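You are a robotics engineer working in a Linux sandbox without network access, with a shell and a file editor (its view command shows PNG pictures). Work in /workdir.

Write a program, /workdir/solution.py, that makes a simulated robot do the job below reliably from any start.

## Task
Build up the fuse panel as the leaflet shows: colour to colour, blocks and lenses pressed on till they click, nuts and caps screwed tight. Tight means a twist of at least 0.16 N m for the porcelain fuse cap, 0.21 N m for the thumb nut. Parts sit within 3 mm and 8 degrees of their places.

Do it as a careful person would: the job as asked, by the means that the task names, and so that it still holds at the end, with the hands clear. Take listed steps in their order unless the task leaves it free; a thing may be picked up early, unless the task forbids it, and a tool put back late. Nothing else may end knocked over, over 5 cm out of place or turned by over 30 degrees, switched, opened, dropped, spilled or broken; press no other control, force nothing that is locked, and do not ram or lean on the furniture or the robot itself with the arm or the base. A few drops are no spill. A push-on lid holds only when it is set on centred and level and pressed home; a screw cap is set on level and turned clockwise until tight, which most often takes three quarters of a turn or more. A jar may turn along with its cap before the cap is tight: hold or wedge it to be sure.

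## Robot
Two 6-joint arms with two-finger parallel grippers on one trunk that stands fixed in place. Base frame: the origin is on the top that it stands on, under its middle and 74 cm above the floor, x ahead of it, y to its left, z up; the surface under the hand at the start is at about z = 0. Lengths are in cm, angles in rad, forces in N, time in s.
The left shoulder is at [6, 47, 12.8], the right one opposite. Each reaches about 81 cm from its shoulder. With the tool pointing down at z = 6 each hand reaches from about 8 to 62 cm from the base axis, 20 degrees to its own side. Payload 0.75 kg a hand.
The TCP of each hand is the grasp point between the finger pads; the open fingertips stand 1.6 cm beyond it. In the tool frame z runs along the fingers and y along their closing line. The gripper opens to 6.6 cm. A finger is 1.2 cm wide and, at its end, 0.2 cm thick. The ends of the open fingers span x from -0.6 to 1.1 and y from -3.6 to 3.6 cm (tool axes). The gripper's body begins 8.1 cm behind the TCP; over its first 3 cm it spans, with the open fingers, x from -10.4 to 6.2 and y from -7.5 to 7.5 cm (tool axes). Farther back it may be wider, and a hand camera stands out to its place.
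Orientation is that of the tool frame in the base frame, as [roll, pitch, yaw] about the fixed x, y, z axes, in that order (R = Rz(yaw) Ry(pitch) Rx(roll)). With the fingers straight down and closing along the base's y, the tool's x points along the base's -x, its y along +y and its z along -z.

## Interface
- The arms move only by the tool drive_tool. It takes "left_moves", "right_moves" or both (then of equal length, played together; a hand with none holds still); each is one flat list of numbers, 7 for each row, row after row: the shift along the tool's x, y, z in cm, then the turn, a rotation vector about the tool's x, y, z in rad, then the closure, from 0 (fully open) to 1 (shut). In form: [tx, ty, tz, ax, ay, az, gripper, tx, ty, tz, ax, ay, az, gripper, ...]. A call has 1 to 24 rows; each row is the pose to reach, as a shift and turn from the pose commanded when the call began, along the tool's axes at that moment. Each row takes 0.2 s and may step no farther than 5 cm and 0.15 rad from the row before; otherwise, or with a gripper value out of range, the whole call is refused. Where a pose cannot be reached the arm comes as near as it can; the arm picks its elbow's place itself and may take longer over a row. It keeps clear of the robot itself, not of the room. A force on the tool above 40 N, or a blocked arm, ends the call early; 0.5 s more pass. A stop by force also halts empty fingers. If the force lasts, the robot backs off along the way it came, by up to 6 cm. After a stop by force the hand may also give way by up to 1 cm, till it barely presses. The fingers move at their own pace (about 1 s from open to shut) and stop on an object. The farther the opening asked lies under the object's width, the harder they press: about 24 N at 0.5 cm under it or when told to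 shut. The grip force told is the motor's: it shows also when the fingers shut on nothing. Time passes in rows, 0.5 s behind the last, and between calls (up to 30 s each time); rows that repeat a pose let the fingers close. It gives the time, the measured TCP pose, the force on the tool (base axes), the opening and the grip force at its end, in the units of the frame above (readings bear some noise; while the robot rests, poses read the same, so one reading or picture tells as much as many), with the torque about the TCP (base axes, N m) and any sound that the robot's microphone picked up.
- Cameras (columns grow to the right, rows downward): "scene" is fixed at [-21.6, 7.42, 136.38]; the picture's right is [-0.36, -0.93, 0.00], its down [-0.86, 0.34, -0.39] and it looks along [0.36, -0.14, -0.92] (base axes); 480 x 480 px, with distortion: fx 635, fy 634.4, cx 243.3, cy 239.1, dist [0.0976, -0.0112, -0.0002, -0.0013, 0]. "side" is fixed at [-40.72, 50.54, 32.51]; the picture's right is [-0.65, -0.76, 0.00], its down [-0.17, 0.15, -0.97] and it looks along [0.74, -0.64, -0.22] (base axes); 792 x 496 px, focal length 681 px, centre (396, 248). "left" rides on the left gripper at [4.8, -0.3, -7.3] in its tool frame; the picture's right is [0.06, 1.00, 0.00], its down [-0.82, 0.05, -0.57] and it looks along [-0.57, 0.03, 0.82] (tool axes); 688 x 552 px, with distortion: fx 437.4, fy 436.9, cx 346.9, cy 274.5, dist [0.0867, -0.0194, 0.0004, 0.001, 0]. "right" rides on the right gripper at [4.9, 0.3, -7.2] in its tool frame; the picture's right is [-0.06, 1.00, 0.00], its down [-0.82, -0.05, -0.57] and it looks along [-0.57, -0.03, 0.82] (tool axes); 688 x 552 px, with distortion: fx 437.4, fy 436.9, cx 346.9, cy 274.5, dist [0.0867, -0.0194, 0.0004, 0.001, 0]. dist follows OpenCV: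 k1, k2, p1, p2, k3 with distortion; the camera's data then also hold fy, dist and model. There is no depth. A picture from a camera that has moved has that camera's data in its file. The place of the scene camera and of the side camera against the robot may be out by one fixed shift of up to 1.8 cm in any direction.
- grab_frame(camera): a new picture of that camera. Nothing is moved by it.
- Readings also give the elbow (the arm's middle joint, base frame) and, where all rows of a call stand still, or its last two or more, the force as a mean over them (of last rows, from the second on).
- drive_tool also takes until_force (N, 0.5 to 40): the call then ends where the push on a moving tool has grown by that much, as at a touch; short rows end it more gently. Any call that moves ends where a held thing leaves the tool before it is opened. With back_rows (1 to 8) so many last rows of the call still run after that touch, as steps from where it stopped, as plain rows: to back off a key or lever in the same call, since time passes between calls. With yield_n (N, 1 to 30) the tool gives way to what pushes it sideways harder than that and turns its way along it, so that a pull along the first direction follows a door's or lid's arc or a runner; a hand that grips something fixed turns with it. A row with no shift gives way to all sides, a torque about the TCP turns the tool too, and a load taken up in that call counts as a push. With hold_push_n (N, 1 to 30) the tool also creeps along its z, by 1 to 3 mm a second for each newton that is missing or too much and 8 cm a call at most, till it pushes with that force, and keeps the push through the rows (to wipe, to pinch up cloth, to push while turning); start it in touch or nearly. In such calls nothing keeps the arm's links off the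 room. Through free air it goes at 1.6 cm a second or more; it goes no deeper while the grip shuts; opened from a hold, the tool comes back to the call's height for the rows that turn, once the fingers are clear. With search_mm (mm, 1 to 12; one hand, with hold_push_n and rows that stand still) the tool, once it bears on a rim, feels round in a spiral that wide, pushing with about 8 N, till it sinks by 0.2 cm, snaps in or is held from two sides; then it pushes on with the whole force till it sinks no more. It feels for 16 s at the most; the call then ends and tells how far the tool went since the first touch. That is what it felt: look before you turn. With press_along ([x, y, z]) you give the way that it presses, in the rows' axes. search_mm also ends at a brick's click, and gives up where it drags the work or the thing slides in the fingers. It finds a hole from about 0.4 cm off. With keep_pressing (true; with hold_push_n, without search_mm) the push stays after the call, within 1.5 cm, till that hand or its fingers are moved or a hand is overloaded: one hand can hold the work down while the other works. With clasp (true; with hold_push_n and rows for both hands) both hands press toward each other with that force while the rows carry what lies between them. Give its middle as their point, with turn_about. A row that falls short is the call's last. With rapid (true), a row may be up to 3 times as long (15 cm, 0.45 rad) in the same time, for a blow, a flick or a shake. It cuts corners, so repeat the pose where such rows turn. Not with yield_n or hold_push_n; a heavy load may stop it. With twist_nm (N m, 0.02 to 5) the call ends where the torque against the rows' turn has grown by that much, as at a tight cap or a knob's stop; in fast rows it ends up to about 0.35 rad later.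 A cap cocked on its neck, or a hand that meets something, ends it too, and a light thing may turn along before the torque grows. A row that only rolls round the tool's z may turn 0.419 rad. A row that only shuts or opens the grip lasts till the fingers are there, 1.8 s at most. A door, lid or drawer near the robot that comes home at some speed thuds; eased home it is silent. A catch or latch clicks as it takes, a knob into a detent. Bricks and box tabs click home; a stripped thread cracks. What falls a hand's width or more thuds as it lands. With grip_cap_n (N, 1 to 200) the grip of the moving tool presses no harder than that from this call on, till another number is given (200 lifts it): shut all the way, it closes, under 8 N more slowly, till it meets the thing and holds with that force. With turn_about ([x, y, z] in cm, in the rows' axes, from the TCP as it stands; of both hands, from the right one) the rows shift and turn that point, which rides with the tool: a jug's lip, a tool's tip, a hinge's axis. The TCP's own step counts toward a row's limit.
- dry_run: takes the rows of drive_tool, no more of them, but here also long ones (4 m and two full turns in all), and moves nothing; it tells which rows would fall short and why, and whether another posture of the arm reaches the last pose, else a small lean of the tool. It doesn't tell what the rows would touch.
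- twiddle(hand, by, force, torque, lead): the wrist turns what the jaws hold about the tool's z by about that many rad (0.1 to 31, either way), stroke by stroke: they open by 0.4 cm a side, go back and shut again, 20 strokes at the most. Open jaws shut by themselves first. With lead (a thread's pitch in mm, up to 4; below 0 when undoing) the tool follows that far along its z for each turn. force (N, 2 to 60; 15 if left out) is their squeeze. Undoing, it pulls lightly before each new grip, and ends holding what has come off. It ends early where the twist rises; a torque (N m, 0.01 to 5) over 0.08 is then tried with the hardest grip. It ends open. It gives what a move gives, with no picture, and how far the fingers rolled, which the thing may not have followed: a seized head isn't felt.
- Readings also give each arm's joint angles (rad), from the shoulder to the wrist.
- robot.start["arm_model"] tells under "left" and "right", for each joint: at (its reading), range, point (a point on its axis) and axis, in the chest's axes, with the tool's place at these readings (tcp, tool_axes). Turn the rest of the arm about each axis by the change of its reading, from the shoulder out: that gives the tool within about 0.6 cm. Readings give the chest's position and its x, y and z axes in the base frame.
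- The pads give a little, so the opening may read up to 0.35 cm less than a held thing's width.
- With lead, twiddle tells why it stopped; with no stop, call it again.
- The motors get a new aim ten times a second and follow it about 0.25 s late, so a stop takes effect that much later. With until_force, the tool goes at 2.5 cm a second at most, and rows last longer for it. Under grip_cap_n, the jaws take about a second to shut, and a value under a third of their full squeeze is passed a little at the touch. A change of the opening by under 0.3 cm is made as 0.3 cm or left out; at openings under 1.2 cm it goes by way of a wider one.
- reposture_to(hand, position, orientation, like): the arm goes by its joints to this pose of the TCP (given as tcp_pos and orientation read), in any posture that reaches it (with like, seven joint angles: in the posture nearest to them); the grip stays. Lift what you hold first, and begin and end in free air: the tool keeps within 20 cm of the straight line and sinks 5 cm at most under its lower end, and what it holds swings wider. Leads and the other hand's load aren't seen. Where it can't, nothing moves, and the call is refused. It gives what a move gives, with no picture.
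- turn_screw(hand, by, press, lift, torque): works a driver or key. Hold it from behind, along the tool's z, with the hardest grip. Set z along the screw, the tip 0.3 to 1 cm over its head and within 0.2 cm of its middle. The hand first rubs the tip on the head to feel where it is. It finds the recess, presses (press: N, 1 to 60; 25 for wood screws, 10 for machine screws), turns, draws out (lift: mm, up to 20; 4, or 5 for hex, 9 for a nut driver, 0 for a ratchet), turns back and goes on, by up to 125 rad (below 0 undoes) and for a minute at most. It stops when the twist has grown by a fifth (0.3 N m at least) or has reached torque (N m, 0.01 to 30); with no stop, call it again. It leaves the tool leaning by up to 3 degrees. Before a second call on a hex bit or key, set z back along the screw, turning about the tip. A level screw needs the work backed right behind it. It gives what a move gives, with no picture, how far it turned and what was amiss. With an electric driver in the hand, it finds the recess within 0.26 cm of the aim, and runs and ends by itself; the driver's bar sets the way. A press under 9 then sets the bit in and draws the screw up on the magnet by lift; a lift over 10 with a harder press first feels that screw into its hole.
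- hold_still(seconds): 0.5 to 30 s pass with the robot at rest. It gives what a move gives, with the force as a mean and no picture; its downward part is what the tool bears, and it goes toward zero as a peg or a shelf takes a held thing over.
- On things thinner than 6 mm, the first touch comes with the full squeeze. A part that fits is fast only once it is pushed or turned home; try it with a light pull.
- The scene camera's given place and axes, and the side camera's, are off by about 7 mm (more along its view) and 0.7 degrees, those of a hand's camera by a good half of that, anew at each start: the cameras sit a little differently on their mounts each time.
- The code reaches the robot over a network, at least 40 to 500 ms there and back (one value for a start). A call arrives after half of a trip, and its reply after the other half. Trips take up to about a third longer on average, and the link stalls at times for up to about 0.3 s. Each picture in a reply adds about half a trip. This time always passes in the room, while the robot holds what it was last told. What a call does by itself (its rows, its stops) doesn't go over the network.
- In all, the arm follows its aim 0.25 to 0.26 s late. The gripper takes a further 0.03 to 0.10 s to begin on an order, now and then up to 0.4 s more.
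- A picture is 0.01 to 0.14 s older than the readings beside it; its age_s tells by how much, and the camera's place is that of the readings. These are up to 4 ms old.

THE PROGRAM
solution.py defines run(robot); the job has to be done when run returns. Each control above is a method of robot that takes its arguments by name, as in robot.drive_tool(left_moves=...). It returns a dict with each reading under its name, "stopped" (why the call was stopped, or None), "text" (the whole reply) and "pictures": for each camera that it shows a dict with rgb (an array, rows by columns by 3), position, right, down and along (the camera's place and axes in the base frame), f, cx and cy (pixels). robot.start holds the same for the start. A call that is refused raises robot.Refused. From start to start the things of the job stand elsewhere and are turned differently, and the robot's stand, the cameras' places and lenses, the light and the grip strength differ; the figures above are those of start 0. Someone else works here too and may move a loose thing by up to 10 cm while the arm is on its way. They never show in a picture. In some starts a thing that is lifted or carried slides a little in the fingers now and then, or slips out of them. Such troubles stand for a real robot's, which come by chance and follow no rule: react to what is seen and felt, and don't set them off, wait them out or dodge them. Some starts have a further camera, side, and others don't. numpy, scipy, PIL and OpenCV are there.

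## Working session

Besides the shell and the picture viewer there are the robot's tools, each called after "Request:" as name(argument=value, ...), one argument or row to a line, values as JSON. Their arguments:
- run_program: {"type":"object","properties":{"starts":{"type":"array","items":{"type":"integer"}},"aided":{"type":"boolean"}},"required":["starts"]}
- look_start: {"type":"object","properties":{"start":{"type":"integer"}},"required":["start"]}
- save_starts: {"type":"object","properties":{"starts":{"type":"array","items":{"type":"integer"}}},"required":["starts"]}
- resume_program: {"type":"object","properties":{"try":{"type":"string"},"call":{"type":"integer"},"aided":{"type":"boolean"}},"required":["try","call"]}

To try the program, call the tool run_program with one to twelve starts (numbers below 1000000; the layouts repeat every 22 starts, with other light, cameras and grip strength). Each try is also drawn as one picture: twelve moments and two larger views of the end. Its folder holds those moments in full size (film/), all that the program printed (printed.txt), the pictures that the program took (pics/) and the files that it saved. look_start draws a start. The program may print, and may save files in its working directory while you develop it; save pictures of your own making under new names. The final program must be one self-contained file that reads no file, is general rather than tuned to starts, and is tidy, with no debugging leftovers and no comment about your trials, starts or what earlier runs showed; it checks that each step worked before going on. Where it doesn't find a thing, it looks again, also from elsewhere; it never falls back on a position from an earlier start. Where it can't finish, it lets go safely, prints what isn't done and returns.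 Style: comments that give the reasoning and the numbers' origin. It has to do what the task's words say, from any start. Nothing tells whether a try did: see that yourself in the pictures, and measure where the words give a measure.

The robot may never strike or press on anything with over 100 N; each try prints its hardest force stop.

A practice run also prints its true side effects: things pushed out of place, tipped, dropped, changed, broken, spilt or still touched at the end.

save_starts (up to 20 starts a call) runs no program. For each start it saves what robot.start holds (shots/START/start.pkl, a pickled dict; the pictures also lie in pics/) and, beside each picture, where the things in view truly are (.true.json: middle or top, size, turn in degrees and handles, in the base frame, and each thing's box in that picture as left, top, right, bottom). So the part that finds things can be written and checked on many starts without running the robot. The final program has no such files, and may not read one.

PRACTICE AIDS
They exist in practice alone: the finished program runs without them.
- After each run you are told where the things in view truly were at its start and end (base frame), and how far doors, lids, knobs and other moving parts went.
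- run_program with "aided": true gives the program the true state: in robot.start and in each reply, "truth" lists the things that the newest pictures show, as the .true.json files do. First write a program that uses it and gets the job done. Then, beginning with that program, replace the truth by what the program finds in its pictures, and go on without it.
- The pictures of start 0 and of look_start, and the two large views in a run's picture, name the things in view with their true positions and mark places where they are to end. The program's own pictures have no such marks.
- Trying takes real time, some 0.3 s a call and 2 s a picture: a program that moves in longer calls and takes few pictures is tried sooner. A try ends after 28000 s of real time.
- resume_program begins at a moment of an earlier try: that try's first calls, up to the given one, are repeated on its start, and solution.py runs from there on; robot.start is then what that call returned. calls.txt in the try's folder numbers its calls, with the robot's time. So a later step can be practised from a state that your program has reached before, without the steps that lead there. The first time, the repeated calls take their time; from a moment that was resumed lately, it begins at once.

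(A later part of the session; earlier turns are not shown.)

```bash
cd /workdir; cat src/s1_geometry.py src/s2_models.py
```

```text
from collections import namedtuple
from copy import copy
from dataclasses import dataclass, replace
from functools import lru_cache
from itertools import combinations, product

import cv2
import numpy as np
from scipy.optimize import least_squares
from scipy.spatial.transform import Rotation

cv2.setNumThreads(1)


class Trouble(Exception):
    """A step did not work out; the message says which."""


# ---------------------------------------------------------------- geometry
# Poses are 4 x 4 matrices; lengths are in cm, angles in rad.

X, Y, Z = np.eye(3)
norm = np.linalg.norm


def rot_x(a):
    c, s = np.cos(a), np.sin(a)
    return np.array([[1, 0, 0], [0, c, -s], [0, s, c]])


def rot_y(a):
    c, s = np.cos(a), np.sin(a)
    return np.array([[c, 0, s], [0, 1, 0], [-s, 0, c]])


def rot_z(a):
    c, s = np.cos(a), np.sin(a)
    return np.array([[c, -s, 0], [s, c, 0], [0, 0, 1]])


def rot(vector):
    return cv2.Rodrigues(np.array(vector, float))[0]


def rotvec(R):
    return Rotation.from_matrix(R).as_rotvec()


def pose(R=np.eye(3), p=(0, 0, 0)):
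    T = np.eye(4)
    T[:3, :3], T[:3, 3] = R, p
    return T


def shift(x=0., y=0., z=0.):
    return pose(p=(x, y, z))


def inv(T):
    return pose(T[:3, :3].T, -T[:3, :3].T @ T[:3, 3])


def apply(T, points):
    return np.asarray(points) @ T[:3, :3].T + T[:3, 3]


def nudged(T, step):
    """T shifted by step[:3] and turned about its own origin by step[3:], in the outer axes."""
    return pose(rot(step[3:]) @ T[:3, :3], T[:3, 3] + step[:3])


def difference(T, origin):
    """The step that nudges origin to T."""
    return np.r_[T[:3, 3] - origin[:3, 3], rotvec(T[:3, :3] @ origin[:3, :3].T)]


def angle_between(a, b):
    return np.arccos(np.clip(a @ b / norm(a) / norm(b), -1, 1))


def swing(a, b):
    """The smallest rotation that takes the direction a to the direction b."""
    axis = np.cross(a, b)
    return rot(axis / max(norm(axis), 1e-9) * angle_between(a, b))


def yaw_of(T):
    return np.arctan2(T[1, 0], T[0, 0])


def wrap(a):
    return (a + np.pi) % (2 * np.pi) - np.pi


DOWN = np.diag([-1., 1., -1.])      # fingers straight down, closing along y


# -------------------------------------------------------------- kinematics
# Link lengths and joint ranges are those of robot.start["arm_model"]. Of its
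# seven joints the third never moves; the other six are a waist, a shoulder,
# an elbow and a spherical wrist.

UPPER_ARM = np.array([5.955, 0., 30.])
FOREARM = 30.
HAND = 19.975
# Inside the true ranges by a margin for the readings' errors. The elbow is
# kept bent and the wrist on one side of its singularity, so that every pose
# has one posture and straight joint paths join all postures.
JOINT_LOW = np.array([-2.9, -1.7, .5, -1.9, .35, -2.93])
JOINT_HIGH = np.array([2.9, 1.15, 2.95, 1.9, 2.12, 2.93])


def links(shoulder, q):
    """Elbow, wrist, the six joint axes and the tool's pose at the joint angles q."""
    waist = rot_z(q[0])
    upper = waist @ rot_y(q[1])
    fore = upper @ rot_y(q[2])
    rolled = fore @ rot_z(q[3])
    tool = rolled @ rot_y(q[4]) @ rot_z(q[5])
    elbow = shoulder + upper @ UPPER_ARM
    wrist = elbow + FOREARM * fore[:, 2]
    axes = np.array([Z, waist[:, 1], waist[:, 1], fore[:, 2], rolled[:, 1], tool[:, 2]])
    return elbow, wrist, axes, pose(tool, wrist + HAND * tool[:, 2])


def forward(shoulder, q):
    return links(shoulder, q)[3]


def inverse(shoulder, T):
    """The joint angles for the tool pose T, or None beyond the arm's length."""
    x, y, z = T[:3, 3] - HAND * T[:3, 2] - shoulder
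    upper, crook = norm(UPPER_ARM), np.arctan2(UPPER_ARM[0], UPPER_ARM[2])
    cosine = (x * x + y * y + z * z - upper ** 2 - FOREARM ** 2) / (2 * upper * FOREARM)
    if abs(cosine) > 1:
        return None
    bend = np.arccos(cosine)
    q0, q2 = np.arctan2(y, x), bend + crook
    q1 = np.arctan2(np.hypot(x, y), z) - crook - np.arctan2(FOREARM * np.sin(bend),
                                                            upper + FOREARM * cosine)
    W = (rot_z(q0) @ rot_y(q1 + q2)).T @ T[:3, :3]
    return np.array([q0, q1, q2, np.arctan2(W[1, 2], W[0, 2]),
                     np.arccos(np.clip(W[2, 2], -1, 1)), np.arctan2(W[2, 1], -W[2, 0])])


def jacobian(shoulder, q, point):
    """Shift of a point that rides on the tool, and the tool's turn, per rad of each joint."""
    elbow, wrist, axes, _ = links(shoulder, q)
    pivots = np.array([shoulder, shoulder, elbow, wrist, wrist, wrist])
    return np.r_[np.cross(axes, point - pivots).T, axes.T]


def weight_torque(shoulder, q):
    """Torque (N m) of the arm's own weight about each joint, for links of about 0.75 kg."""
    elbow, wrist, axes, tool = links(shoulder, q)
    pivots = np.array([shoulder, shoulder, elbow, wrist, wrist, wrist])
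    torque = np.zeros(6)
    for centre, joints in (((shoulder + elbow) / 2, 2), ((elbow + wrist) / 2, 3),
                           (wrist + 9 * tool[:3, 2], 6)):
        lever = (centre - pivots[:joints]) / 100
        torque[:joints] += 7.3 * (lever[:, 0] * axes[:joints, 1] - lever[:, 1] * axes[:joints, 0])
    return torque


# ------------------------------------------------------------------ models
# A model is a list of convex shapes. Dimensions were measured by fitting
# these shapes to hand-camera pictures from many sides.

# layer: higher ones cover lower ones. foot: edges below this z lie in their
# own shadow and are not used. facing: a flat mark that shows to this side only.
# glossy: a flat face that may mirror a lamp.
Shape = namedtuple('Shape', 'points colour layer foot facing glossy',
                   defaults=(0, -99., None, False))


def lathe(profile, x=0., y=0., sides=32):
    """Points of a body of revolution with the given (radius, z) profile."""
    a = np.arange(sides) * 2 * np.pi / sides
    return np.concatenate([np.c_[x + r * np.cos(a), y + r * np.sin(a), np.full(sides, z)]
                           for r, z in profile])


def box(x, y, size_x, size_y, bottom, top, rounding=0.):
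    signs = np.array(list(product((-1, 1), repeat=3)))
    half = np.array([size_x, size_y, top - bottom]) / 2 - rounding
    corners = signs * half + [x, y, (bottom + top) / 2]
    if not rounding:
        return corners
    octant = [[np.cos(a) * np.cos(e), np.sin(a) * np.cos(e), np.sin(e)]
              for a in np.radians([0, 30, 60, 90]) for e in np.radians([0, 30, 60])] + [Z]
    return (corners[:, None] + rounding * signs[:, None] * np.array(octant)).reshape(-1, 3)


# The panel's frame: x along the board, y toward the sockets, z = 0 on the table.
BOARD = (26., 13.6, 1.4)
SOCKETS = {'green': (-6.5, 3.), 'red': (0., 3.), 'blue': (6.5, 3.)}
CLIPS = {'blue': (-10.8, 2.6), 'green': (10.8, 2.6)}
LAMPS = [(-6.5, -4.2), (0., -4.2), (6.5, -4.2)]
STUDS = [(-10.8, -4.2), (10.8, -4.2)]
POSTS = [(-10.8, 6.25), (10.8, 6.25)]
NECK_TOP, SPACER_TOP, BULB_TOP, STUD_TOP = 4.01, 3.92, 5.49, 5.96
PLATE, RIB_Y, RIB_TOP = .3, -1., 1.7        # the cover's thickness, and the rib that it is held by


def bare_panel():
    top = BOARD[2]
    shapes = [Shape(box(0, 0, 25.91, 13.55, 0, top, .08), 'board', 0, 1.)]
    for x, y in SOCKETS.values():
        shapes += [Shape(box(x, y, 5.15, 5.15, top, 3.01, .2), 'white', 2, 2.5),
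                   Shape(lathe([(1.65, 3.01), (1.65, 3.91), (1.55, NECK_TOP)], x, y), 'brass', 3),
                   Shape(lathe([(1.35, NECK_TOP)], x, y), 'any', 3)]
    for x, y in LAMPS:
        shapes += [Shape(lathe([(.71, top), (.71, 4.37)], x, y), 'black', 4),
                   Shape(lathe([(.54, 4.37), (.54, 5.16), (.38, BULB_TOP)], x, y), 'bulb', 4)]
    for colour, (x, y) in CLIPS.items():
        shapes.append(Shape(box(x, y, 1.43, 4.6, top, top), colour, 1))
        for end in (-1, 1):
            shapes += [Shape(box(x, y + end * 2.1, 2.2, 1.1, top, 2.), 'any', 2),
                       Shape(box(x, y + end * 2.51, 2.2, .28, 2., 2.), 'steel', 2.5)]
    for places, radius in ((STUDS, .8), (POSTS, .4)):
        for x, y in places:
            shapes += [Shape(lathe([(radius, top), (radius, SPACER_TOP)], x, y), 'any', 4),
                       Shape(lathe([(radius, SPACER_TOP)], x, y), 'steel', 4)]
    for x, y in STUDS:
        shapes.append(Shape(lathe([(.39, SPACER_TOP), (.39, 5.76), (.24, STUD_TOP)], x, y),
                            'steel', 4))
    return shapes


def disc(radius, z, colour, x=0., y=0., layer=0, side=1, glossy=False):
    return Shape(lathe([(radius, z)], x, y), colour, layer, facing=side * Z, glossy=glossy)


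@lru_cache(maxsize=None)
def part_model(kind, colour):
    """A part's shapes, upright as it is built in, with z = 0 at its underside."""
    if kind == 'ring':
        return [Shape(lathe([(1.25, 0), (1.25, 1.78)]), 'dark ' + colour, foot=.5),
                disc(1.25, 1.78, colour, glossy=True), disc(.57, 1.58, 'black', layer=1),
                disc(.57, 0, 'black', layer=1, side=-1)]
    if kind == 'nut':
        return [Shape(lathe([(1.46, 0), (1.46, 1.5)]), 'dark brass', foot=.5),
                disc(1.46, 1.5, 'brass', glossy=True), disc(.4, 1.5, 'black')]
    if kind == 'lens':
        return [Shape(lathe([(1.03, 0), (1.03, 1.64), (.83, 1.95), (.3, 2.08)]), 'orange'),
                disc(.72, 0, 'any', side=-1)]
    if kind == 'block':
        return [Shape(box(0, 0, 1.47, 4.55, 0, 2.04, .1), colour)] + [
            disc(.26, 2.08, 'brass', y=y, layer=1) for y in (-1.45, -.48, .48, 1.45)]
    if kind == 'cartridge':
        body = [(.5, 0, 1.25, 'any'), (1.05, 1.25, 2.2, 'white'), (1.05, 2.2, 3.75, colour),
                (1.05, 3.75, 4.5, 'white'), (.9, 4.5, 4.8, 'steel')]
        return [Shape(lathe([(r, low), (r, high)]), coat, glossy=coat == 'steel')
                for r, low, high, coat in body] + [disc(.54, 4.8, colour)]
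    if kind == 'cap':
        return [Shape(lathe([(1.97, 0), (1.97, 1.42)]), 'brass'), disc(1.75, 0, 'any', side=-1),
                Shape(lathe([(2.07, 1.42), (2.07, 5.3), (1.77, 5.8)]), 'white'),
                disc(.66, 5.8, 'dark grey')]
    # The cover, in the frame of the panel that it fits.
    shapes = [Shape(box(0, 0, 26, 13.6, PLATE, PLATE), 'grey'),
              Shape(box(0, RIB_Y, 17.5, .8, PLATE, RIB_TOP), 'any', 2)]
    for name, (x, y) in SOCKETS.items():
        shapes += [Shape(lathe([(2.79, PLATE)], x, y + .03, 64), name, 1),
                   Shape(lathe([(2.4, PLATE)], x, y + .03, 64), 'any', 1)]
    return shapes + [disc(radius, PLATE, 'table', x, y, 1)
                     for places, radius in ((LAMPS, .83), (STUDS, .47)) for x, y in places]


def placed(model, T, layer):
    """A model's shapes moved into another model's frame, from the given layer up."""
    return [s._replace(points=apply(T, s.points), layer=layer, foot=s.foot + T[2, 3],
                       facing=None if s.facing is None else T[:3, :3] @ s.facing) for s in model]


def finger_shapes(width):
    """The edges of both fingers that the hand's camera sees, in the tool's frame."""
    blade = np.array([[.873, 0, 1.6], [.873, .132, 1.6], [-.13, 0, 1.586],
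                      [-2.148, .565, -4], [1.585, 1.782, -2]])
    return [Shape((blade + [0, width / 2, 0]) * [1, side, 1], 'black', foot=-1.95)
            for side in (-1, 1)]


def finger_screens(width):
    """Hulls that cover all of the fingers and their carriages in the hand's picture."""
    blade = [[.873, 0, 1.6], [.873, .132, 1.6], [-.13, 0, 1.586], [-3.05, .82, -6.5], [1.98, 2.7, -4]]
    carriage = [[2.52, .6, -4.2], [2.52, 9, -4.2], [-3.05, 9, -6.5], [-3.05, .82, -6.5]]
    return [(np.array(hull) + [0, width / 2, 0]) * [1, side, 1]
            for hull in (blade, carriage) for side in (-1, 1)]
```

```bash
cd /workdir; cat src/s3_vision.py
```

```text
# ------------------------------------------------------------------ vision
# Things are located by drawing their model into the picture and moving it
# until its outlines lie on colour edges.

# Typical colours, once a picture is balanced so that the table reads as listed.
COLOURS = dict(table=(150, 150, 112), board=(86, 61, 46), white=(200, 185, 154),
               brass=(160, 115, 45), red=(170, 48, 38), green=(68, 130, 62), blue=(58, 82, 135),
               orange=(215, 100, 12), black=(30, 24, 19), bulb=(182, 167, 131),
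               steel=(140, 126, 100), grey=(155, 145, 128), glare=(245, 240, 195), any=(0, 0, 0))
# Upright walls get about half the light of the faces on top.
COLOURS.update({'dark ' + name: tuple(.55 * np.array(COLOURS[name]))
                for name in ('red', 'green', 'blue', 'brass', 'grey')})
COLOUR_INDEX = {name: i for i, name in enumerate(COLOURS)}
ANY, GLARE = COLOUR_INDEX['any'], COLOUR_INDEX['glare']


def hues(rgb):
    """Greenness and warmth: colour ratios that do not change with the brightness."""
    r, g, b = np.moveaxis(np.log(rgb + np.float32(4)), -1, 0)
    return g - (r + b) / 2, (r - b) / 2


def white_balance(views):
    """Gains that give the table, the one pale green surface in these views, its listed colour."""
    rgb = np.concatenate([view.rgb[::6, ::6][~view.hidden[::6, ::6]] for view in views])
    green, warm = hues(rgb)
    table = (green > .07) & (green < .2) & (abs(warm - .11) < .17) & (rgb[:, 1] > 50)
    return (COLOURS['table'] / np.median(rgb[table], axis=0)).astype(np.float32)


def classify(rgb):
    """Name each pixel of a balanced picture by the index of a colour."""
    green, warm = hues(rgb)         # both are 0.14 for the table
    red = warm - green              # log of R / G
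    bright = rgb[..., 1]
    rules = (('black', rgb.max(-1) < 38),
             ('blue', warm < -.08),
             ('green', (red < -.14) & (green > .22)),
             ('orange', (red > .55) & (green > .03) & (warm > .75)),
             ('red', (red > .55) & (green < -.13)),
             ('brass', (warm > .36) & (green > .17)),
             ('glare', (bright > 225) & (warm > .17)),
             ('table', (abs(green - .15) < .055) & (abs(warm - .14) < .13)),
             ('white', (abs(green - .04) < .06) & (abs(warm - .11) < .17) & (bright > 70)))
    return np.select([rule for _, rule in rules], [COLOUR_INDEX[name] for name, _ in rules],
                     ANY).astype(np.uint8)


def tint(rgb):
    """Two hue coordinates and a brightness, scaled so that 1 is a clear difference."""
    total = rgb.sum(-1, keepdims=True) + 30
    return np.concatenate([(rgb[..., :1] - rgb[..., 1:2]) / total * 10,
                           (rgb[..., 2:] - rgb[..., 1:2]) / total * 10, np.log(total) * 1.2], -1)


TINTS = tint(np.array(list(COLOURS.values()), np.float32))


@lru_cache(maxsize=2)
def straightening(size, f, fy, cx, cy, distortion):
    lens = np.array([[f, 0, cx], [0, fy, cy], [0, 0, 1]])
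    ideal = np.array([[f, 0, cx], [0, f, cy], [0, 0, 1]])
    return cv2.initUndistortRectifyMap(lens, np.array(distortion), None, ideal, size, cv2.CV_32FC1)


def camera_pose(picture):
    return pose(np.array([picture[k] for k in ('right', 'down', 'along')]).T, picture['position'])


class View:
    """A hand camera's picture, freed of distortion, with the arm's readings at the time."""

    def __init__(self, arm, picture):
        self.arm, self.joints, self.width = arm, arm.joints, arm.width
        self.read = camera_pose(picture) @ inv(arm.given_mount)
        self.f, self.centre = picture['f'], np.array([picture['cx'], picture['cy']])
        self.size = picture['rgb'].shape[1::-1]
        maps = straightening(self.size, self.f, picture.get('fy', self.f), *self.centre,
                             tuple(picture.get('dist', np.zeros(5))))
        rgb = cv2.remap(picture['rgb'], *maps, cv2.INTER_CUBIC, borderMode=cv2.BORDER_REPLICATE)
        self.rgb = cv2.GaussianBlur(rgb, (0, 0), .7)
        self.rim = (np.minimum(*maps) < 1) | (maps[0] > self.size[0] - 2) | (maps[1] > self.size[1] - 2)
        self.refresh()

    def refresh(self):
        """Work out the camera's place and what the fingers hide from the arm's calibration."""
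        self.tool = self.arm.corrected(self.read, self.joints)
        self.camera = self.tool @ self.arm.mount
        self.gain, self.known_classes = self.arm.gain, None
        hidden = self.rim.astype(np.uint8)
        for hull in finger_screens(self.width):
            uv = self.pixels(apply(inv(self.arm.mount), hull))
            cv2.fillConvexPoly(hidden, cv2.convexHull(np.round(uv).astype(np.int32)), 1)
        margin = 7 if self.arm.calibrated else 41
        self.hidden = cv2.dilate(hidden, np.ones((margin, margin), np.uint8)) > 0

    @property
    def classes(self):
        if self.known_classes is None:
            self.known_classes = classify(self.rgb * self.gain)
        return self.known_classes

    def shows(self, *colours):
        return np.isin(self.classes, [COLOUR_INDEX[name] for name in colours]) & ~self.hidden

    def window(self, point, radius):
        """The part of the view round a point in the room, which is quicker to work on."""
        seen = apply(inv(self.camera), point)
        half = radius * self.f * norm(seen) / max(seen[2], 1) ** 2 + 12
        uv = self.pixels(seen)
        u0, v0 = np.clip(uv - half, 0, np.array(self.size) - 12).astype(int)
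        u1, v1 = np.clip(uv + half, [u0 + 12, v0 + 12], self.size).astype(int)
        part = copy(self)
        part.centre, part.size = self.centre - [u0, v0], (u1 - u0, v1 - v0)
        part.rgb, part.rim, part.hidden, part.known_classes = (
            None if picture is None else picture[v0:v1, u0:u1]
            for picture in (self.rgb, self.rim, self.hidden, self.known_classes))
        return part

    def pixels(self, in_camera):
        return in_camera[..., :2] / np.maximum(in_camera[..., 2:], .5) * self.f + self.centre

    def project(self, points):
        return self.pixels(apply(inv(self.camera), points))

    def inside(self, uv, margin=0):
        return ((uv >= margin) & (uv <= np.array(self.size) - 1 - margin)).all(-1)

    def sees(self, points):
        uv = self.project(np.atleast_2d(points))
        ok = self.inside(uv)
        u, v = np.round(uv[ok]).astype(int).T
        ok[ok] = ~self.hidden[v, u]
        return ok

    def ground(self, uv, z):
        """Where the rays through the pixels uv meet the height z."""
        uv = np.asarray(uv, float)
        rays = np.concatenate([(uv - self.centre) / self.f, np.ones_like(uv[..., :1])], -1)
        rays = rays @ self.camera[:3, :3].T
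        eye = self.camera[:3, 3]
        return eye + rays * (z - eye[2]) / np.minimum(rays[..., 2:], -1e-3)

    def sample(self, uv):
        uv = uv.astype(np.float32)
        return self.gain * cv2.remap(self.rgb, uv[..., 0], uv[..., 1], cv2.INTER_LINEAR,
                                     borderMode=cv2.BORDER_REPLICATE)


def paint(view, model, to_camera):
    """Draw the shapes back to front: the picture of their indices, and their silhouettes."""
    eye = inv(to_camera)[:3, 3]

    def nearness(i):
        points = model[i].points
        low, high = points.min(0), points.max(0)
        return (model[i].layer, -round(norm((low + high)[:2] / 2 - eye[:2]), 2),
                -max(low[2] - eye[2], eye[2] - high[2], 0), i)

    labels = np.full(view.size[::-1], -1, np.int16)
    silhouettes = []
    for i in sorted(range(len(model)), key=nearness):
        shape = model[i]
        if shape.facing is not None and (eye - shape.points[0]) @ shape.facing <= 0:
            continue
        points = apply(to_camera, shape.points)
        uv = view.pixels(points)
        if points[:, 2].min() < 1 or (uv.max(0) < 0).any() or (uv.min(0) > view.size).any():
            continue
        hull = cv2.convexHull(uv.astype(np.float32), returnPoints=False)[:, 0]
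        cv2.fillConvexPoly(labels, np.round(uv[hull] * 16).astype(np.int32), i, shift=4)
        hull = np.r_[hull, hull[0]]
        silhouettes.append((i, shape.points[hull], uv[hull], points[hull, 2]))
    return labels, silhouettes


# Sample points on a model's visible outlines, with the colours expected on both sides.
Outline = namedtuple('Outline', 'points uv normals inner outer glossy')


def outline(view, model, to_camera, behind='table', spacing=6., hidden=None):
    labels, silhouettes = paint(view, model, to_camera)
    if not silhouettes:
        return None
    rank = np.full(len(model) + 1, -1)
    points, normals, shape = [], [], []
    for order, (i, corners, uv, depth) in enumerate(silhouettes):
        rank[i] = order
        edges = np.diff(uv, axis=0)
        lengths = np.hypot(*edges.T) + 1e-9
        ends = np.r_[0, np.cumsum(lengths)]
        along = np.arange(spacing / 2, ends[-1], spacing)
        k = np.searchsorted(ends, along) - 1
        part = (along - ends[k]) / lengths[k]
        part = (part * depth[k] / (part * depth[k] + (1 - part) * depth[k + 1]))[:, None]
        points.append(corners[k] * (1 - part) + corners[k + 1] * part)
        normals.append(edges[k, ::-1] * [1, -1] / lengths[k, None])
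        shape.append(np.full(len(k), i))
    points, normals, shape = map(np.concatenate, (points, normals, shape))
    uv = view.pixels(apply(to_camera, points))
    ok = view.inside(uv, 4) & (points[:, 2] > np.array([s.foot for s in model])[shape])
    points, normals, shape, uv = points[ok], normals[ok], shape[ok], uv[ok]

    def beside(picture, distance):
        u, v = np.round(uv + distance * normals).astype(int).T
        return picture[v, u]

    colour = np.array([COLOUR_INDEX[s.colour] for s in model] + [COLOUR_INDEX[behind]])
    beyond = beside(labels, 2.5)
    inner, outer = colour[shape], colour[beyond]
    ok = (beside(labels, -2) == shape) & (rank[beyond] < rank[shape])
    ok &= (inner != outer) & (inner != ANY) & ~beside(view.hidden if hidden is None else hidden, 0)
    if ok.sum() < 10:
        return None
    glossy = np.array([s.glossy for s in model] + [False])[[shape, beyond],]
    return Outline(points[ok], uv[ok], normals[ok], inner[ok], outer[ok], glossy[:, ok])


def edge_scores(view, line, reach):
    """For each sample, how well each place along its normal looks like the expected edge."""
    steps = np.arange(-reach - 3, reach + 4)
    places = line.uv[:, None] + steps[:, None] * line.normals[:, None]
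    aside = 1.2 * line.normals[:, None, ::-1] * [1, -1]
    profile = (view.sample(places + aside) + view.sample(places - aside)) / 2
    tints = tint(profile)
    inner, outer = (tints[:, :-6] + tints[:, 1:-5]) / 2, (tints[:, 6:] + tints[:, 5:-1]) / 2
    slope = norm(profile[:, 2:] - profile[:, :-2], axis=2)
    before, here, after = slope[:, 1:-3], slope[:, 2:-2], slope[:, 3:-1]
    summit = np.clip((before - after) / (2 * np.minimum(before - 2 * here + after, -1e-3)), -.5, .5)
    unknown = (line.outer == ANY)[:, None]

    def likeness(inner_colour, outer_colour):
        want_inner, want_outer = TINTS[inner_colour][:, None], TINTS[outer_colour][:, None]
        miss_inner = ((inner - want_inner) ** 2).sum(2)
        miss_outer = np.where(unknown, .5, ((outer - want_outer) ** 2).sum(2))
        change = np.where(unknown[..., None], outer - inner, want_outer - want_inner)
        contrast = ((outer - inner) * change).sum(2) / ((change ** 2).sum(2) + 1e-2)
        return np.clip(2 * contrast, 0, 1) / (1 + miss_inner / 1.5) / (1 + miss_outer / 1.5)

    score = likeness(line.inner, line.outer)
    if line.glossy.any():
        glaring = np.where(line.glossy, GLARE, [line.inner, line.outer])
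        score = np.maximum(score, .6 * likeness(*glaring))
    return score * here / (here + 8) * ((here >= before) & (here > after)), steps[3:-3] + summit


def sensitivity(view, camera, T, line):
    """Each sample's place along its normal (px), and its change per step of the pose T."""
    levers = line.points @ T[:3, :3].T
    seen = apply(inv(camera), levers + T[:3, 3])
    depth = seen[:, 2:]
    pull = np.c_[line.normals, -(line.normals * seen[:, :2]).sum(1, keepdims=True) / depth]
    pull = (pull * view.f / depth) @ camera[:3, :3].T
    return (view.pixels(seen) * line.normals).sum(1), np.c_[pull, np.cross(levers, pull)]


# quality: the share of the outline that lies on a fitting edge, 0.75 to 0.9 at best.
# information: the inverse covariance of the pose that the edges alone give.
Fit = namedtuple('Fit', 'pose quality count information')


def fit(view, model, guess, spread, reaches=(24, 10, 4), camera=None, start=None, **drawing):
    """Fit a model's pose to the picture, drawn toward the guess as its spread says."""
    camera = view.camera if camera is None else camera
    prior = np.diag(1 / np.square(spread))
    T = guess if start is None else start
    for reach in reaches:
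        line = outline(view, model, inv(camera) @ T, **drawing)
        if line is None:
            return Fit(T, 0., 0, np.zeros((6, 6)))
        score, offset = edge_scores(view, line, reach)
        best = np.argsort(-score, 1)[:, :3]
        score = np.take_along_axis(score, best, 1)
        edges = (line.uv * line.normals).sum(1)[:, None] + np.take_along_axis(offset, best, 1)
        # Each sample weighs its three best edges; the tolerance narrows as the model settles.
        for tolerance in np.geomspace(reach / 2, max(reach / 10, .7), 7):
            places, J = sensitivity(view, camera, T, line)
            miss = edges - places[:, None]
            weights = score * np.exp(-miss ** 2 / (2 * tolerance ** 2))
            weights /= weights.sum(1, keepdims=True) + .08
            information = J.T @ (J * weights.sum(1, keepdims=True)) / (2 * tolerance) ** 2
            gradient = J.T @ (weights * miss).sum(1) / (2 * tolerance) ** 2
            T = nudged(T, np.linalg.solve(information + prior,
                                          gradient + prior @ difference(guess, T)))
    return Fit(T, weights.sum(1).mean(), len(weights), information)


def scan(view, model, guess, span, camera=None, **drawing):
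    """The best pose on a grid of +-span (three of its six are not 0), as a start for fit."""
    camera = view.camera if camera is None else camera
    line = outline(view, model, inv(camera) @ guess, spacing=10, **drawing)
    if line is None:
        return guess
    J = sensitivity(view, camera, guess, line)[1].astype(np.float32)
    counts = np.minimum(span * np.sqrt((J ** 2).mean(0)) / 2, 14).astype(int)
    ticks = [np.linspace(-s, s, 2 * n + 1) if n else [0] for s, n in zip(span, counts)]
    steps = np.stack(np.meshgrid(*ticks), -1).reshape(-1, 6).astype(np.float32)
    reach = 80
    score = edge_scores(view, line, reach)[0].astype(np.float32)
    score = cv2.blur(cv2.dilate(score, np.ones((1, 5), np.uint8)), (5, 1))
    score[:, [0, -1]] = 0
    total = sum(row[np.clip(steps @ pull + reach + .5, 0, 2 * reach).astype(int)]
                for row, pull in zip(score, J))
    return nudged(guess, steps[total.argmax()])


PLAIN = ('white', 'brass', 'red', 'green', 'blue', 'orange')


def agreement(view, model, T):
    """How well the model's coloured areas match the picture (0 to 1), and the share in sight."""
    labels = paint(view, model, inv(view.camera) @ T)[0]
    names = [s.colour.removeprefix('dark ') for s in model]
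    wanted = np.array([COLOUR_INDEX[n] if n in PLAIN else ANY for n in names] + [ANY])
    # Walls mirror the table at a glancing view, so they count for less.
    weight = np.array([(.3 if s.colour != n else 1.) * (n in PLAIN) for s, n in zip(model, names)]
                      + [0.], np.float32)[labels]
    body, seen = labels >= 0, ~view.hidden
    if not (body & seen).any():
        return 0., 0.
    classes = view.classes
    hits = np.where(classes == wanted[labels], 1., .6 * (classes == GLARE))
    distance = cv2.distanceTransform((~body).astype(np.uint8), cv2.DIST_L2, 3)
    near = (distance > 1.5) & (distance < .7 * view.f / norm(T[:3, 3] - view.camera[:3, 3]))
    spill = np.isin(classes[near & seen], wanted[wanted != ANY]).sum()
    points = np.concatenate([s.points for s in model])[::5]
    return ((hits * weight)[seen].sum() / (weight[seen].sum() + spill + 1),
            view.sees(apply(T, points)).mean())
```

```bash
cd /workdir; cat src/s4_arm.py src/s5_parts.py
```

```text
# -------------------------------------------------------------------- arms

# Friction holds each joint until the command leads it by about this much (rad).
DEAD_BAND = np.array([.0055, .008, .009, .0022, .0022, .007])
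FULL_WIDTH = 6.6


def read_pose(reply, hand):
    roll, pitch, yaw = reply[hand + '_orientation']
    return pose(rot_z(yaw) @ rot_y(pitch) @ rot_x(roll), reply[hand + '_tcp_pos'])


class Arm:
    """One arm, addressed by true poses: it allows for the readings' errors and for friction."""

    def __init__(self, robot, hand):
        self.robot, self.hand = robot, hand
        self.shoulder = np.array([6., 47. if hand == 'left' else -47., 12.8])
        self.signs = np.array([-1, 1, 1, -1, 1, -1]) if hand == 'left' else np.ones(6)
        self.take(robot.start)
        self.given_mount = inv(self.read) @ camera_pose(robot.start['pictures'][hand])
        self.mount = self.given_mount
        self.offset, self.flex = np.zeros(6), np.zeros(6)
        self.gain = np.ones(3, np.float32)
        self.calibrated = False
        self.play = np.zeros(6)         # how far the command leads each joint
        self.opening = FULL_WIDTH       # the opening last asked for

    def take(self, reply):
        self.reply = reply
        self.read = read_pose(reply, self.hand)
        self.joints = np.delete(reply[self.hand + '_joint angles'], 2) * self.signs
        self.width = reply[self.hand + '_width']

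    def error(self, q):
        """By how much the true joint angles exceed the readings."""
        return self.offset + self.flex * weight_torque(self.shoulder, q)

    def corrected(self, read, joints):
        return (read @ inv(forward(self.shoulder, joints))
                @ forward(self.shoulder, joints + self.error(joints)))

    @property
    def tool(self):
        return self.corrected(self.read, self.joints)

    @property
    def posture(self):
        q = inverse(self.shoulder, self.tool)
        return self.joints + self.error(self.joints) if q is None else q

    def solve(self, T):
        """The true joint angles for a tool pose, or None if it is out of range."""
        q = inverse(self.shoulder, T)
        if q is None:
            return None
        reading = q - self.offset
        return q if (reading > JOINT_LOW).all() and (reading < JOINT_HIGH).all() else None

    def look(self):
        picture = self.robot.grab_frame(camera=self.hand)['pictures'][self.hand]
        return View(self, picture)

    def rows(self, start, commands):
        """Rows for drive_tool through the commanded joint angles."""
        origin = inv(forward(self.shoulder, start))
        rows = []
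        for q in commands:
            step = origin @ forward(self.shoulder, q)
            rows += [*step[:3, 3], *rotvec(step[:3, :3]), 1 - self.opening / FULL_WIDTH]
        return {self.hand + '_moves': [float(number) for number in rows]}

    def strides(self, path):
        """Each step of a joint path in rows: a row may go 5 cm and turn 0.15 rad."""
        poses = [forward(self.shoulder, q) for q in path]
        steps = np.array([difference(b, a) for a, b in zip(poses, poses[1:])])
        return np.maximum(norm(steps[:, :3], axis=1) / 4.8, norm(steps[:, 3:], axis=1) / .144)

    def follow(self, path, speed=.85, **options):
        """Go through true joint angles at a share of the top speed, easing in and out."""
        here, play = self.posture, self.play
        path = np.array([here, *path])
        distance = np.r_[0, np.cumsum(self.strides(path) + 1e-6)]
        count = int(distance[-1] / speed + min(1.5, 4 * distance[-1])) + 1
        ramp = np.minimum(np.minimum(np.arange(count) + 1, np.arange(count, 0, -1) * .8), 2)
        marks = np.cumsum(ramp) / ramp.sum() * distance[-1]
        stations = np.array([np.interp(marks, distance, joint) for joint in path.T]).T
        commands = [here - self.error(here) + play]
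        turning_point = here
        for q in stations:
            # The command leads each joint by its dead band, the way it has to go.
            moving = abs(q - turning_point) > .0006
            play = np.where(moving, DEAD_BAND * np.sign(q - turning_point), play)
            turning_point = np.where(moving, q, turning_point)
            command = q - self.error(q) + play
            pieces = int(self.strides([commands[-1], command])[0]) + 1
            commands += list(np.linspace(commands[-1], command, pieces + 1)[1:])
        # At most 20 rows a call keep its whole turn under half a revolution.
        for first in range(0, len(commands) - 1, 20):
            rows = self.rows(commands[first], commands[first + 1:first + 21])
            self.take(self.robot.drive_tool(**rows, **options))
            if self.reply['stopped']:
                break
        # After a short move, what a joint fell short by still lies in its play.
        small = abs(path - here).max(0) < .03
        self.play = np.clip(play + small * (path[-1] - self.posture), -DEAD_BAND, DEAD_BAND)
        return self.reply

    def line(self, start, end):
        """Joint angles along the straight line between two poses, or None if out of range."""
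        step = difference(end, start)
        count = int(max(norm(step[:3]), 15 * norm(step[3:]))) + 1
        path = [self.solve(nudged(start, step * (i + 1) / count)) for i in range(count)]
        return None if any(q is None for q in path) else path

    def slide(self, T, speed=.5, **options):
        path = self.line(self.tool, T)
        if path is None:
            raise Trouble(f'the {self.hand} arm cannot reach that far')
        return self.follow(path, speed, **options)

    def settle(self, T, point=np.zeros(3), tolerance=.03, tries=5):
        """Bring a point that rides on the tool to where the tool pose T puts it.

        The big joints stick and slip by a millimetre or so; the last of the
        sideways error is taken out with the wrist, which tilts the tool by 0.3
        degrees for each millimetre.
        """
        for _ in range(tries):
            tool = self.tool
            miss = np.r_[apply(T, point) - apply(tool, point), difference(T, tool)[3:]]
            if norm(miss[:3]) > .25 or norm(miss[3:]) > .03:
                self.slide(T)
            elif norm(miss[:2]) > tolerance or abs(miss[5]) > tolerance / 5:
                q = self.posture
                J = jacobian(self.shoulder, q, apply(tool, point))[[0, 1, 5], 3:]
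                self.follow([q + np.r_[0, 0, 0, np.linalg.solve(J, miss[[0, 1, 5]])]])
            else:
                break

    def set_opening(self, opening, **options):
        self.opening = float(np.clip(opening, 0, FULL_WIDTH))
        rows = self.rows(self.joints, [self.joints])
        self.take(self.robot.drive_tool(**rows, **options))

    def find_fingers(self, views):
        """Where the open fingers truly are, in the tool's frame that the given mount implies."""
        view = copy(views[0])
        view.rgb = np.mean([v.rgb for v in views], axis=0).astype(np.uint8)     # blurs all else
        model = finger_shapes(view.width)
        drawing = dict(camera=self.given_mount, behind='any', hidden=view.rim)
        start = np.eye(4)
        for span in (1.1, .6):
            start = scan(view, model, start, span * np.array([1, 1, 1, 0, 0, 0]), **drawing)
        return fit(view, model, np.eye(4), [.5] * 3 + [.006] * 3, (10, 6, 4, 3), start=start,
                   spacing=4, **drawing)

    def calibrate(self, fingers, sightings, panel, panel_spread):
        """Find the joints' offsets and flex and the camera's mount; returns the panel's pose.

        sightings are (view, camera pose assumed, fit of the panel in it).
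        """
        def whitening(information, floor):
            covariance = np.linalg.inv(information + 1e-3 * np.eye(6)) + floor
            return np.linalg.cholesky(np.linalg.inv(covariance)).T

        finger_weight = whitening(fingers.information, np.diag(np.square([.015] * 3 + [.002] * 3)))
        weights = []
        for view, _, found in sightings:
            # The arm's own scatter, 0.3 mm and 0.1 degrees at the hand, as it shows at the panel.
            lever = np.eye(6)
            lever[:3, 3:] = np.cross(np.eye(3), found.pose[:3, 3] - view.tool[:3, 3]).T
            scatter = lever @ np.diag(np.square([.03] * 3 + [.002] * 3)) @ lever.T
            weights.append(whitening(found.information, scatter))
        usual = np.r_[np.zeros(6), 0, 0, .0008, -.0055, -.006, 0, np.zeros(12)]
        spread = np.r_[[.02] * 3, [.05] * 3, 1e-6, .0005, .001, .002, .002, 1e-6,
                       [.4] * 3, [.01] * 3, panel_spread]

        def misses(x):
            x = usual + x * spread
            self.offset, self.flex = x[:6], x[6:12]
            self.mount, place = nudged(self.given_mount, x[12:18]), nudged(panel, x[18:])
            rows = [finger_weight @ difference(self.given_mount @ inv(self.mount), fingers.pose)]
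            for (view, assumed, found), weight in zip(sightings, weights):
                camera = self.corrected(view.read, view.joints) @ self.mount
                rows.append(weight @ difference(assumed @ inv(camera) @ place, found.pose))
            return np.concatenate(rows), place

        x = least_squares(lambda x: np.r_[misses(x)[0], x], np.zeros(24), loss='soft_l1',
                          f_scale=2, max_nfev=15).x
        self.scatter, place = misses(x)
        self.calibrated = True
        return place


# ------------------------------------------------------------------- parts

# width: between the fingers when it is built in. waist: height of the middle
# of its coloured area, where it is also held when it is only moved.
Kind = namedtuple('Kind', 'width height waist')
KINDS = {'block': Kind(1.5, 2.1, 1.05), 'ring': Kind(2.5, 1.8, 1.),
         'cartridge': Kind(2.1, 4.8, 3.2), 'nut': Kind(3., 1.5, .85),
         'lens': Kind(2.1, 2.1, 1.), 'cap': Kind(4.2, 5.8, 3.6)}
# Which parts a patch of each colour may belong to.
SEEDS = {'red': ('ring', 'cartridge'), 'green': ('ring', 'cartridge', 'block'),
         'blue': ('ring', 'cartridge', 'block'), 'orange': ('lens',), 'brass': ('nut',),
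         'white': ('cap',)}
ON_TABLE = (1., 1., .03, .004, .004, .3)        # spread of a pose that rests on the table


@dataclass(eq=False)
class Part:
    kind: str
    colour: str
    pose: np.ndarray
    score: float = 0.
    screws: float = 0.      # a block's: evidence that its screws are where its pose says

    def __str__(self):
        return f'{self.colour} {self.kind}'

    @property
    def model(self):
        return part_model(self.kind, self.colour)

    @property
    def points(self):
        return apply(self.pose, np.concatenate([shape.points for shape in self.model]))

    @property
    def waist(self):
        return apply(self.pose, [0, 0, KINDS[self.kind].waist])

    @property
    def upright(self):
        return self.pose[2, 2] > .9

    def resting(self, R, x, y, floor=0.):
        """This part turned to R and lying on the floor, with its waist above (x, y)."""
        part = replace(self, pose=pose(R))
        part.pose[:3, 3] = [x, y, floor] - np.r_[part.waist[:2], part.points[:, 2].min()]
        return part


def rests(kind):
    """The ways that a part can lie on a table, as lists of rotations 30 degrees apart."""
    def headings(R, count):
        return [rot_z(k * np.pi / 6) @ R for k in range(count)]

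    if kind == 'block':     # lying upside down or on end, it is taken for one on its side at first
        return [headings(np.eye(3), 6), headings(rot_y(np.pi / 2), 12),
                headings(rot_x(np.pi / 2), 12)]
    ways = [[np.eye(3)], headings(rot_y(np.pi / 2), 12)]
    return ways + [[rot_x(np.pi)]] if kind in ('cartridge', 'cap', 'lens') else ways


def screw_evidence(view, block):
    """Above 0 if the view shows that the block's screws are where its pose says, else below."""
    evidence = 0.
    for side in (1, -1):
        spots = apply(block.pose, [[0, y, 1.02 + side * 1.05] for y in (-1.45, -.48, .48, 1.45)])
        sight = view.camera[:3, 3] - spots.mean(0)
        facing = side * block.pose[:3, 2] @ sight / norm(sight)
        uv = view.project(spots[view.sees(spots)])
        if facing < .2 or len(uv) < 2:
            continue
        around = np.mgrid[-2:3, -2:3].reshape(2, -1).T * 20 / norm(sight)
        green, warm = hues(view.sample(uv[:, None] + around))
        brass = ((warm - green > .05) & (warm > .2)).any(1).mean()
        evidence += side * (2 * brass - 1) * min(facing * 60 / norm(sight), 2)
    return evidence


def measure(view, part, reaches=(10, 4)):
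    """The part with its pose on the table refined and scored in this view."""
    window = view.window(part.waist, KINDS[part.kind].height / 2 + 2.6)
    found = fit(window, part.model, part.pose, ON_TABLE, reaches, spacing=4)
    match, in_sight = agreement(window, part.model, found.pose)
    score = np.sqrt(match * min(found.quality / .7, 1)) * min(in_sight + .3, 1)
    return replace(part, pose=found.pose, score=score)


def identify(view, colour, middle, floor=0.):
    """The part and pose that best explain the patch of colour round the pixel middle."""
    place = view.ground(middle, floor + 1.5)
    view = view.window(place, 6)
    middle = view.project(place)
    options = []
    for kind in SEEDS[colour]:
        for way in rests(kind):
            tries = []
            for R in way:
                part = Part(kind, colour, np.eye(4)).resting(R, 0, 0, floor)
                part = part.resting(R, *view.ground(middle, part.waist[2])[:2], floor)
                tries.append((agreement(view, part.model, part.pose)[0], part))
            options.append(max(tries, key=lambda entry: entry[0]))
    options.sort(key=lambda entry: -entry[0])
    measured = [measure(view, part, (16, 8, 4)) for match, part in options[:3]
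                if match > max(.25, .7 * options[0][0])]
    return max(measured, key=lambda part: part.score, default=None)


def patches(view, colour, smallest=.4, largest=40.):
    """The patches of a colour whose area (cm2) is in range: their middle pixels, largest first."""
    mask = view.shows(*((colour, 'glare') if colour == 'brass' else (colour,))).astype(np.uint8)
    mask = cv2.morphologyEx(mask, cv2.MORPH_OPEN, np.ones((3, 3), np.uint8))
    count, labels, stats, middles = cv2.connectedComponentsWithStats(mask)
    found = []
    for i in 1 + np.argsort(-stats[1:, cv2.CC_STAT_AREA]):
        scale = norm(view.ground(middles[i], 1.5) - view.camera[:3, 3]) / view.f
        if smallest < stats[i, cv2.CC_STAT_AREA] * scale ** 2 < largest and scale * view.f < 62:
            found.append(middles[i])
    return found


def on_open_table(view, middle):
    """Whether the table shows round this pixel, as it does not round a printed or fixed thing."""
    circle = lathe([(2.6, 0), (3.4, 0)], *view.ground(middle, 1.)[:2], sides=16)
    u, v = np.round(view.project(circle[view.sees(circle)])).astype(int).T
    return len(u) > 8 and (view.classes[v, u] == COLOUR_INDEX['table']).mean() > .3
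```

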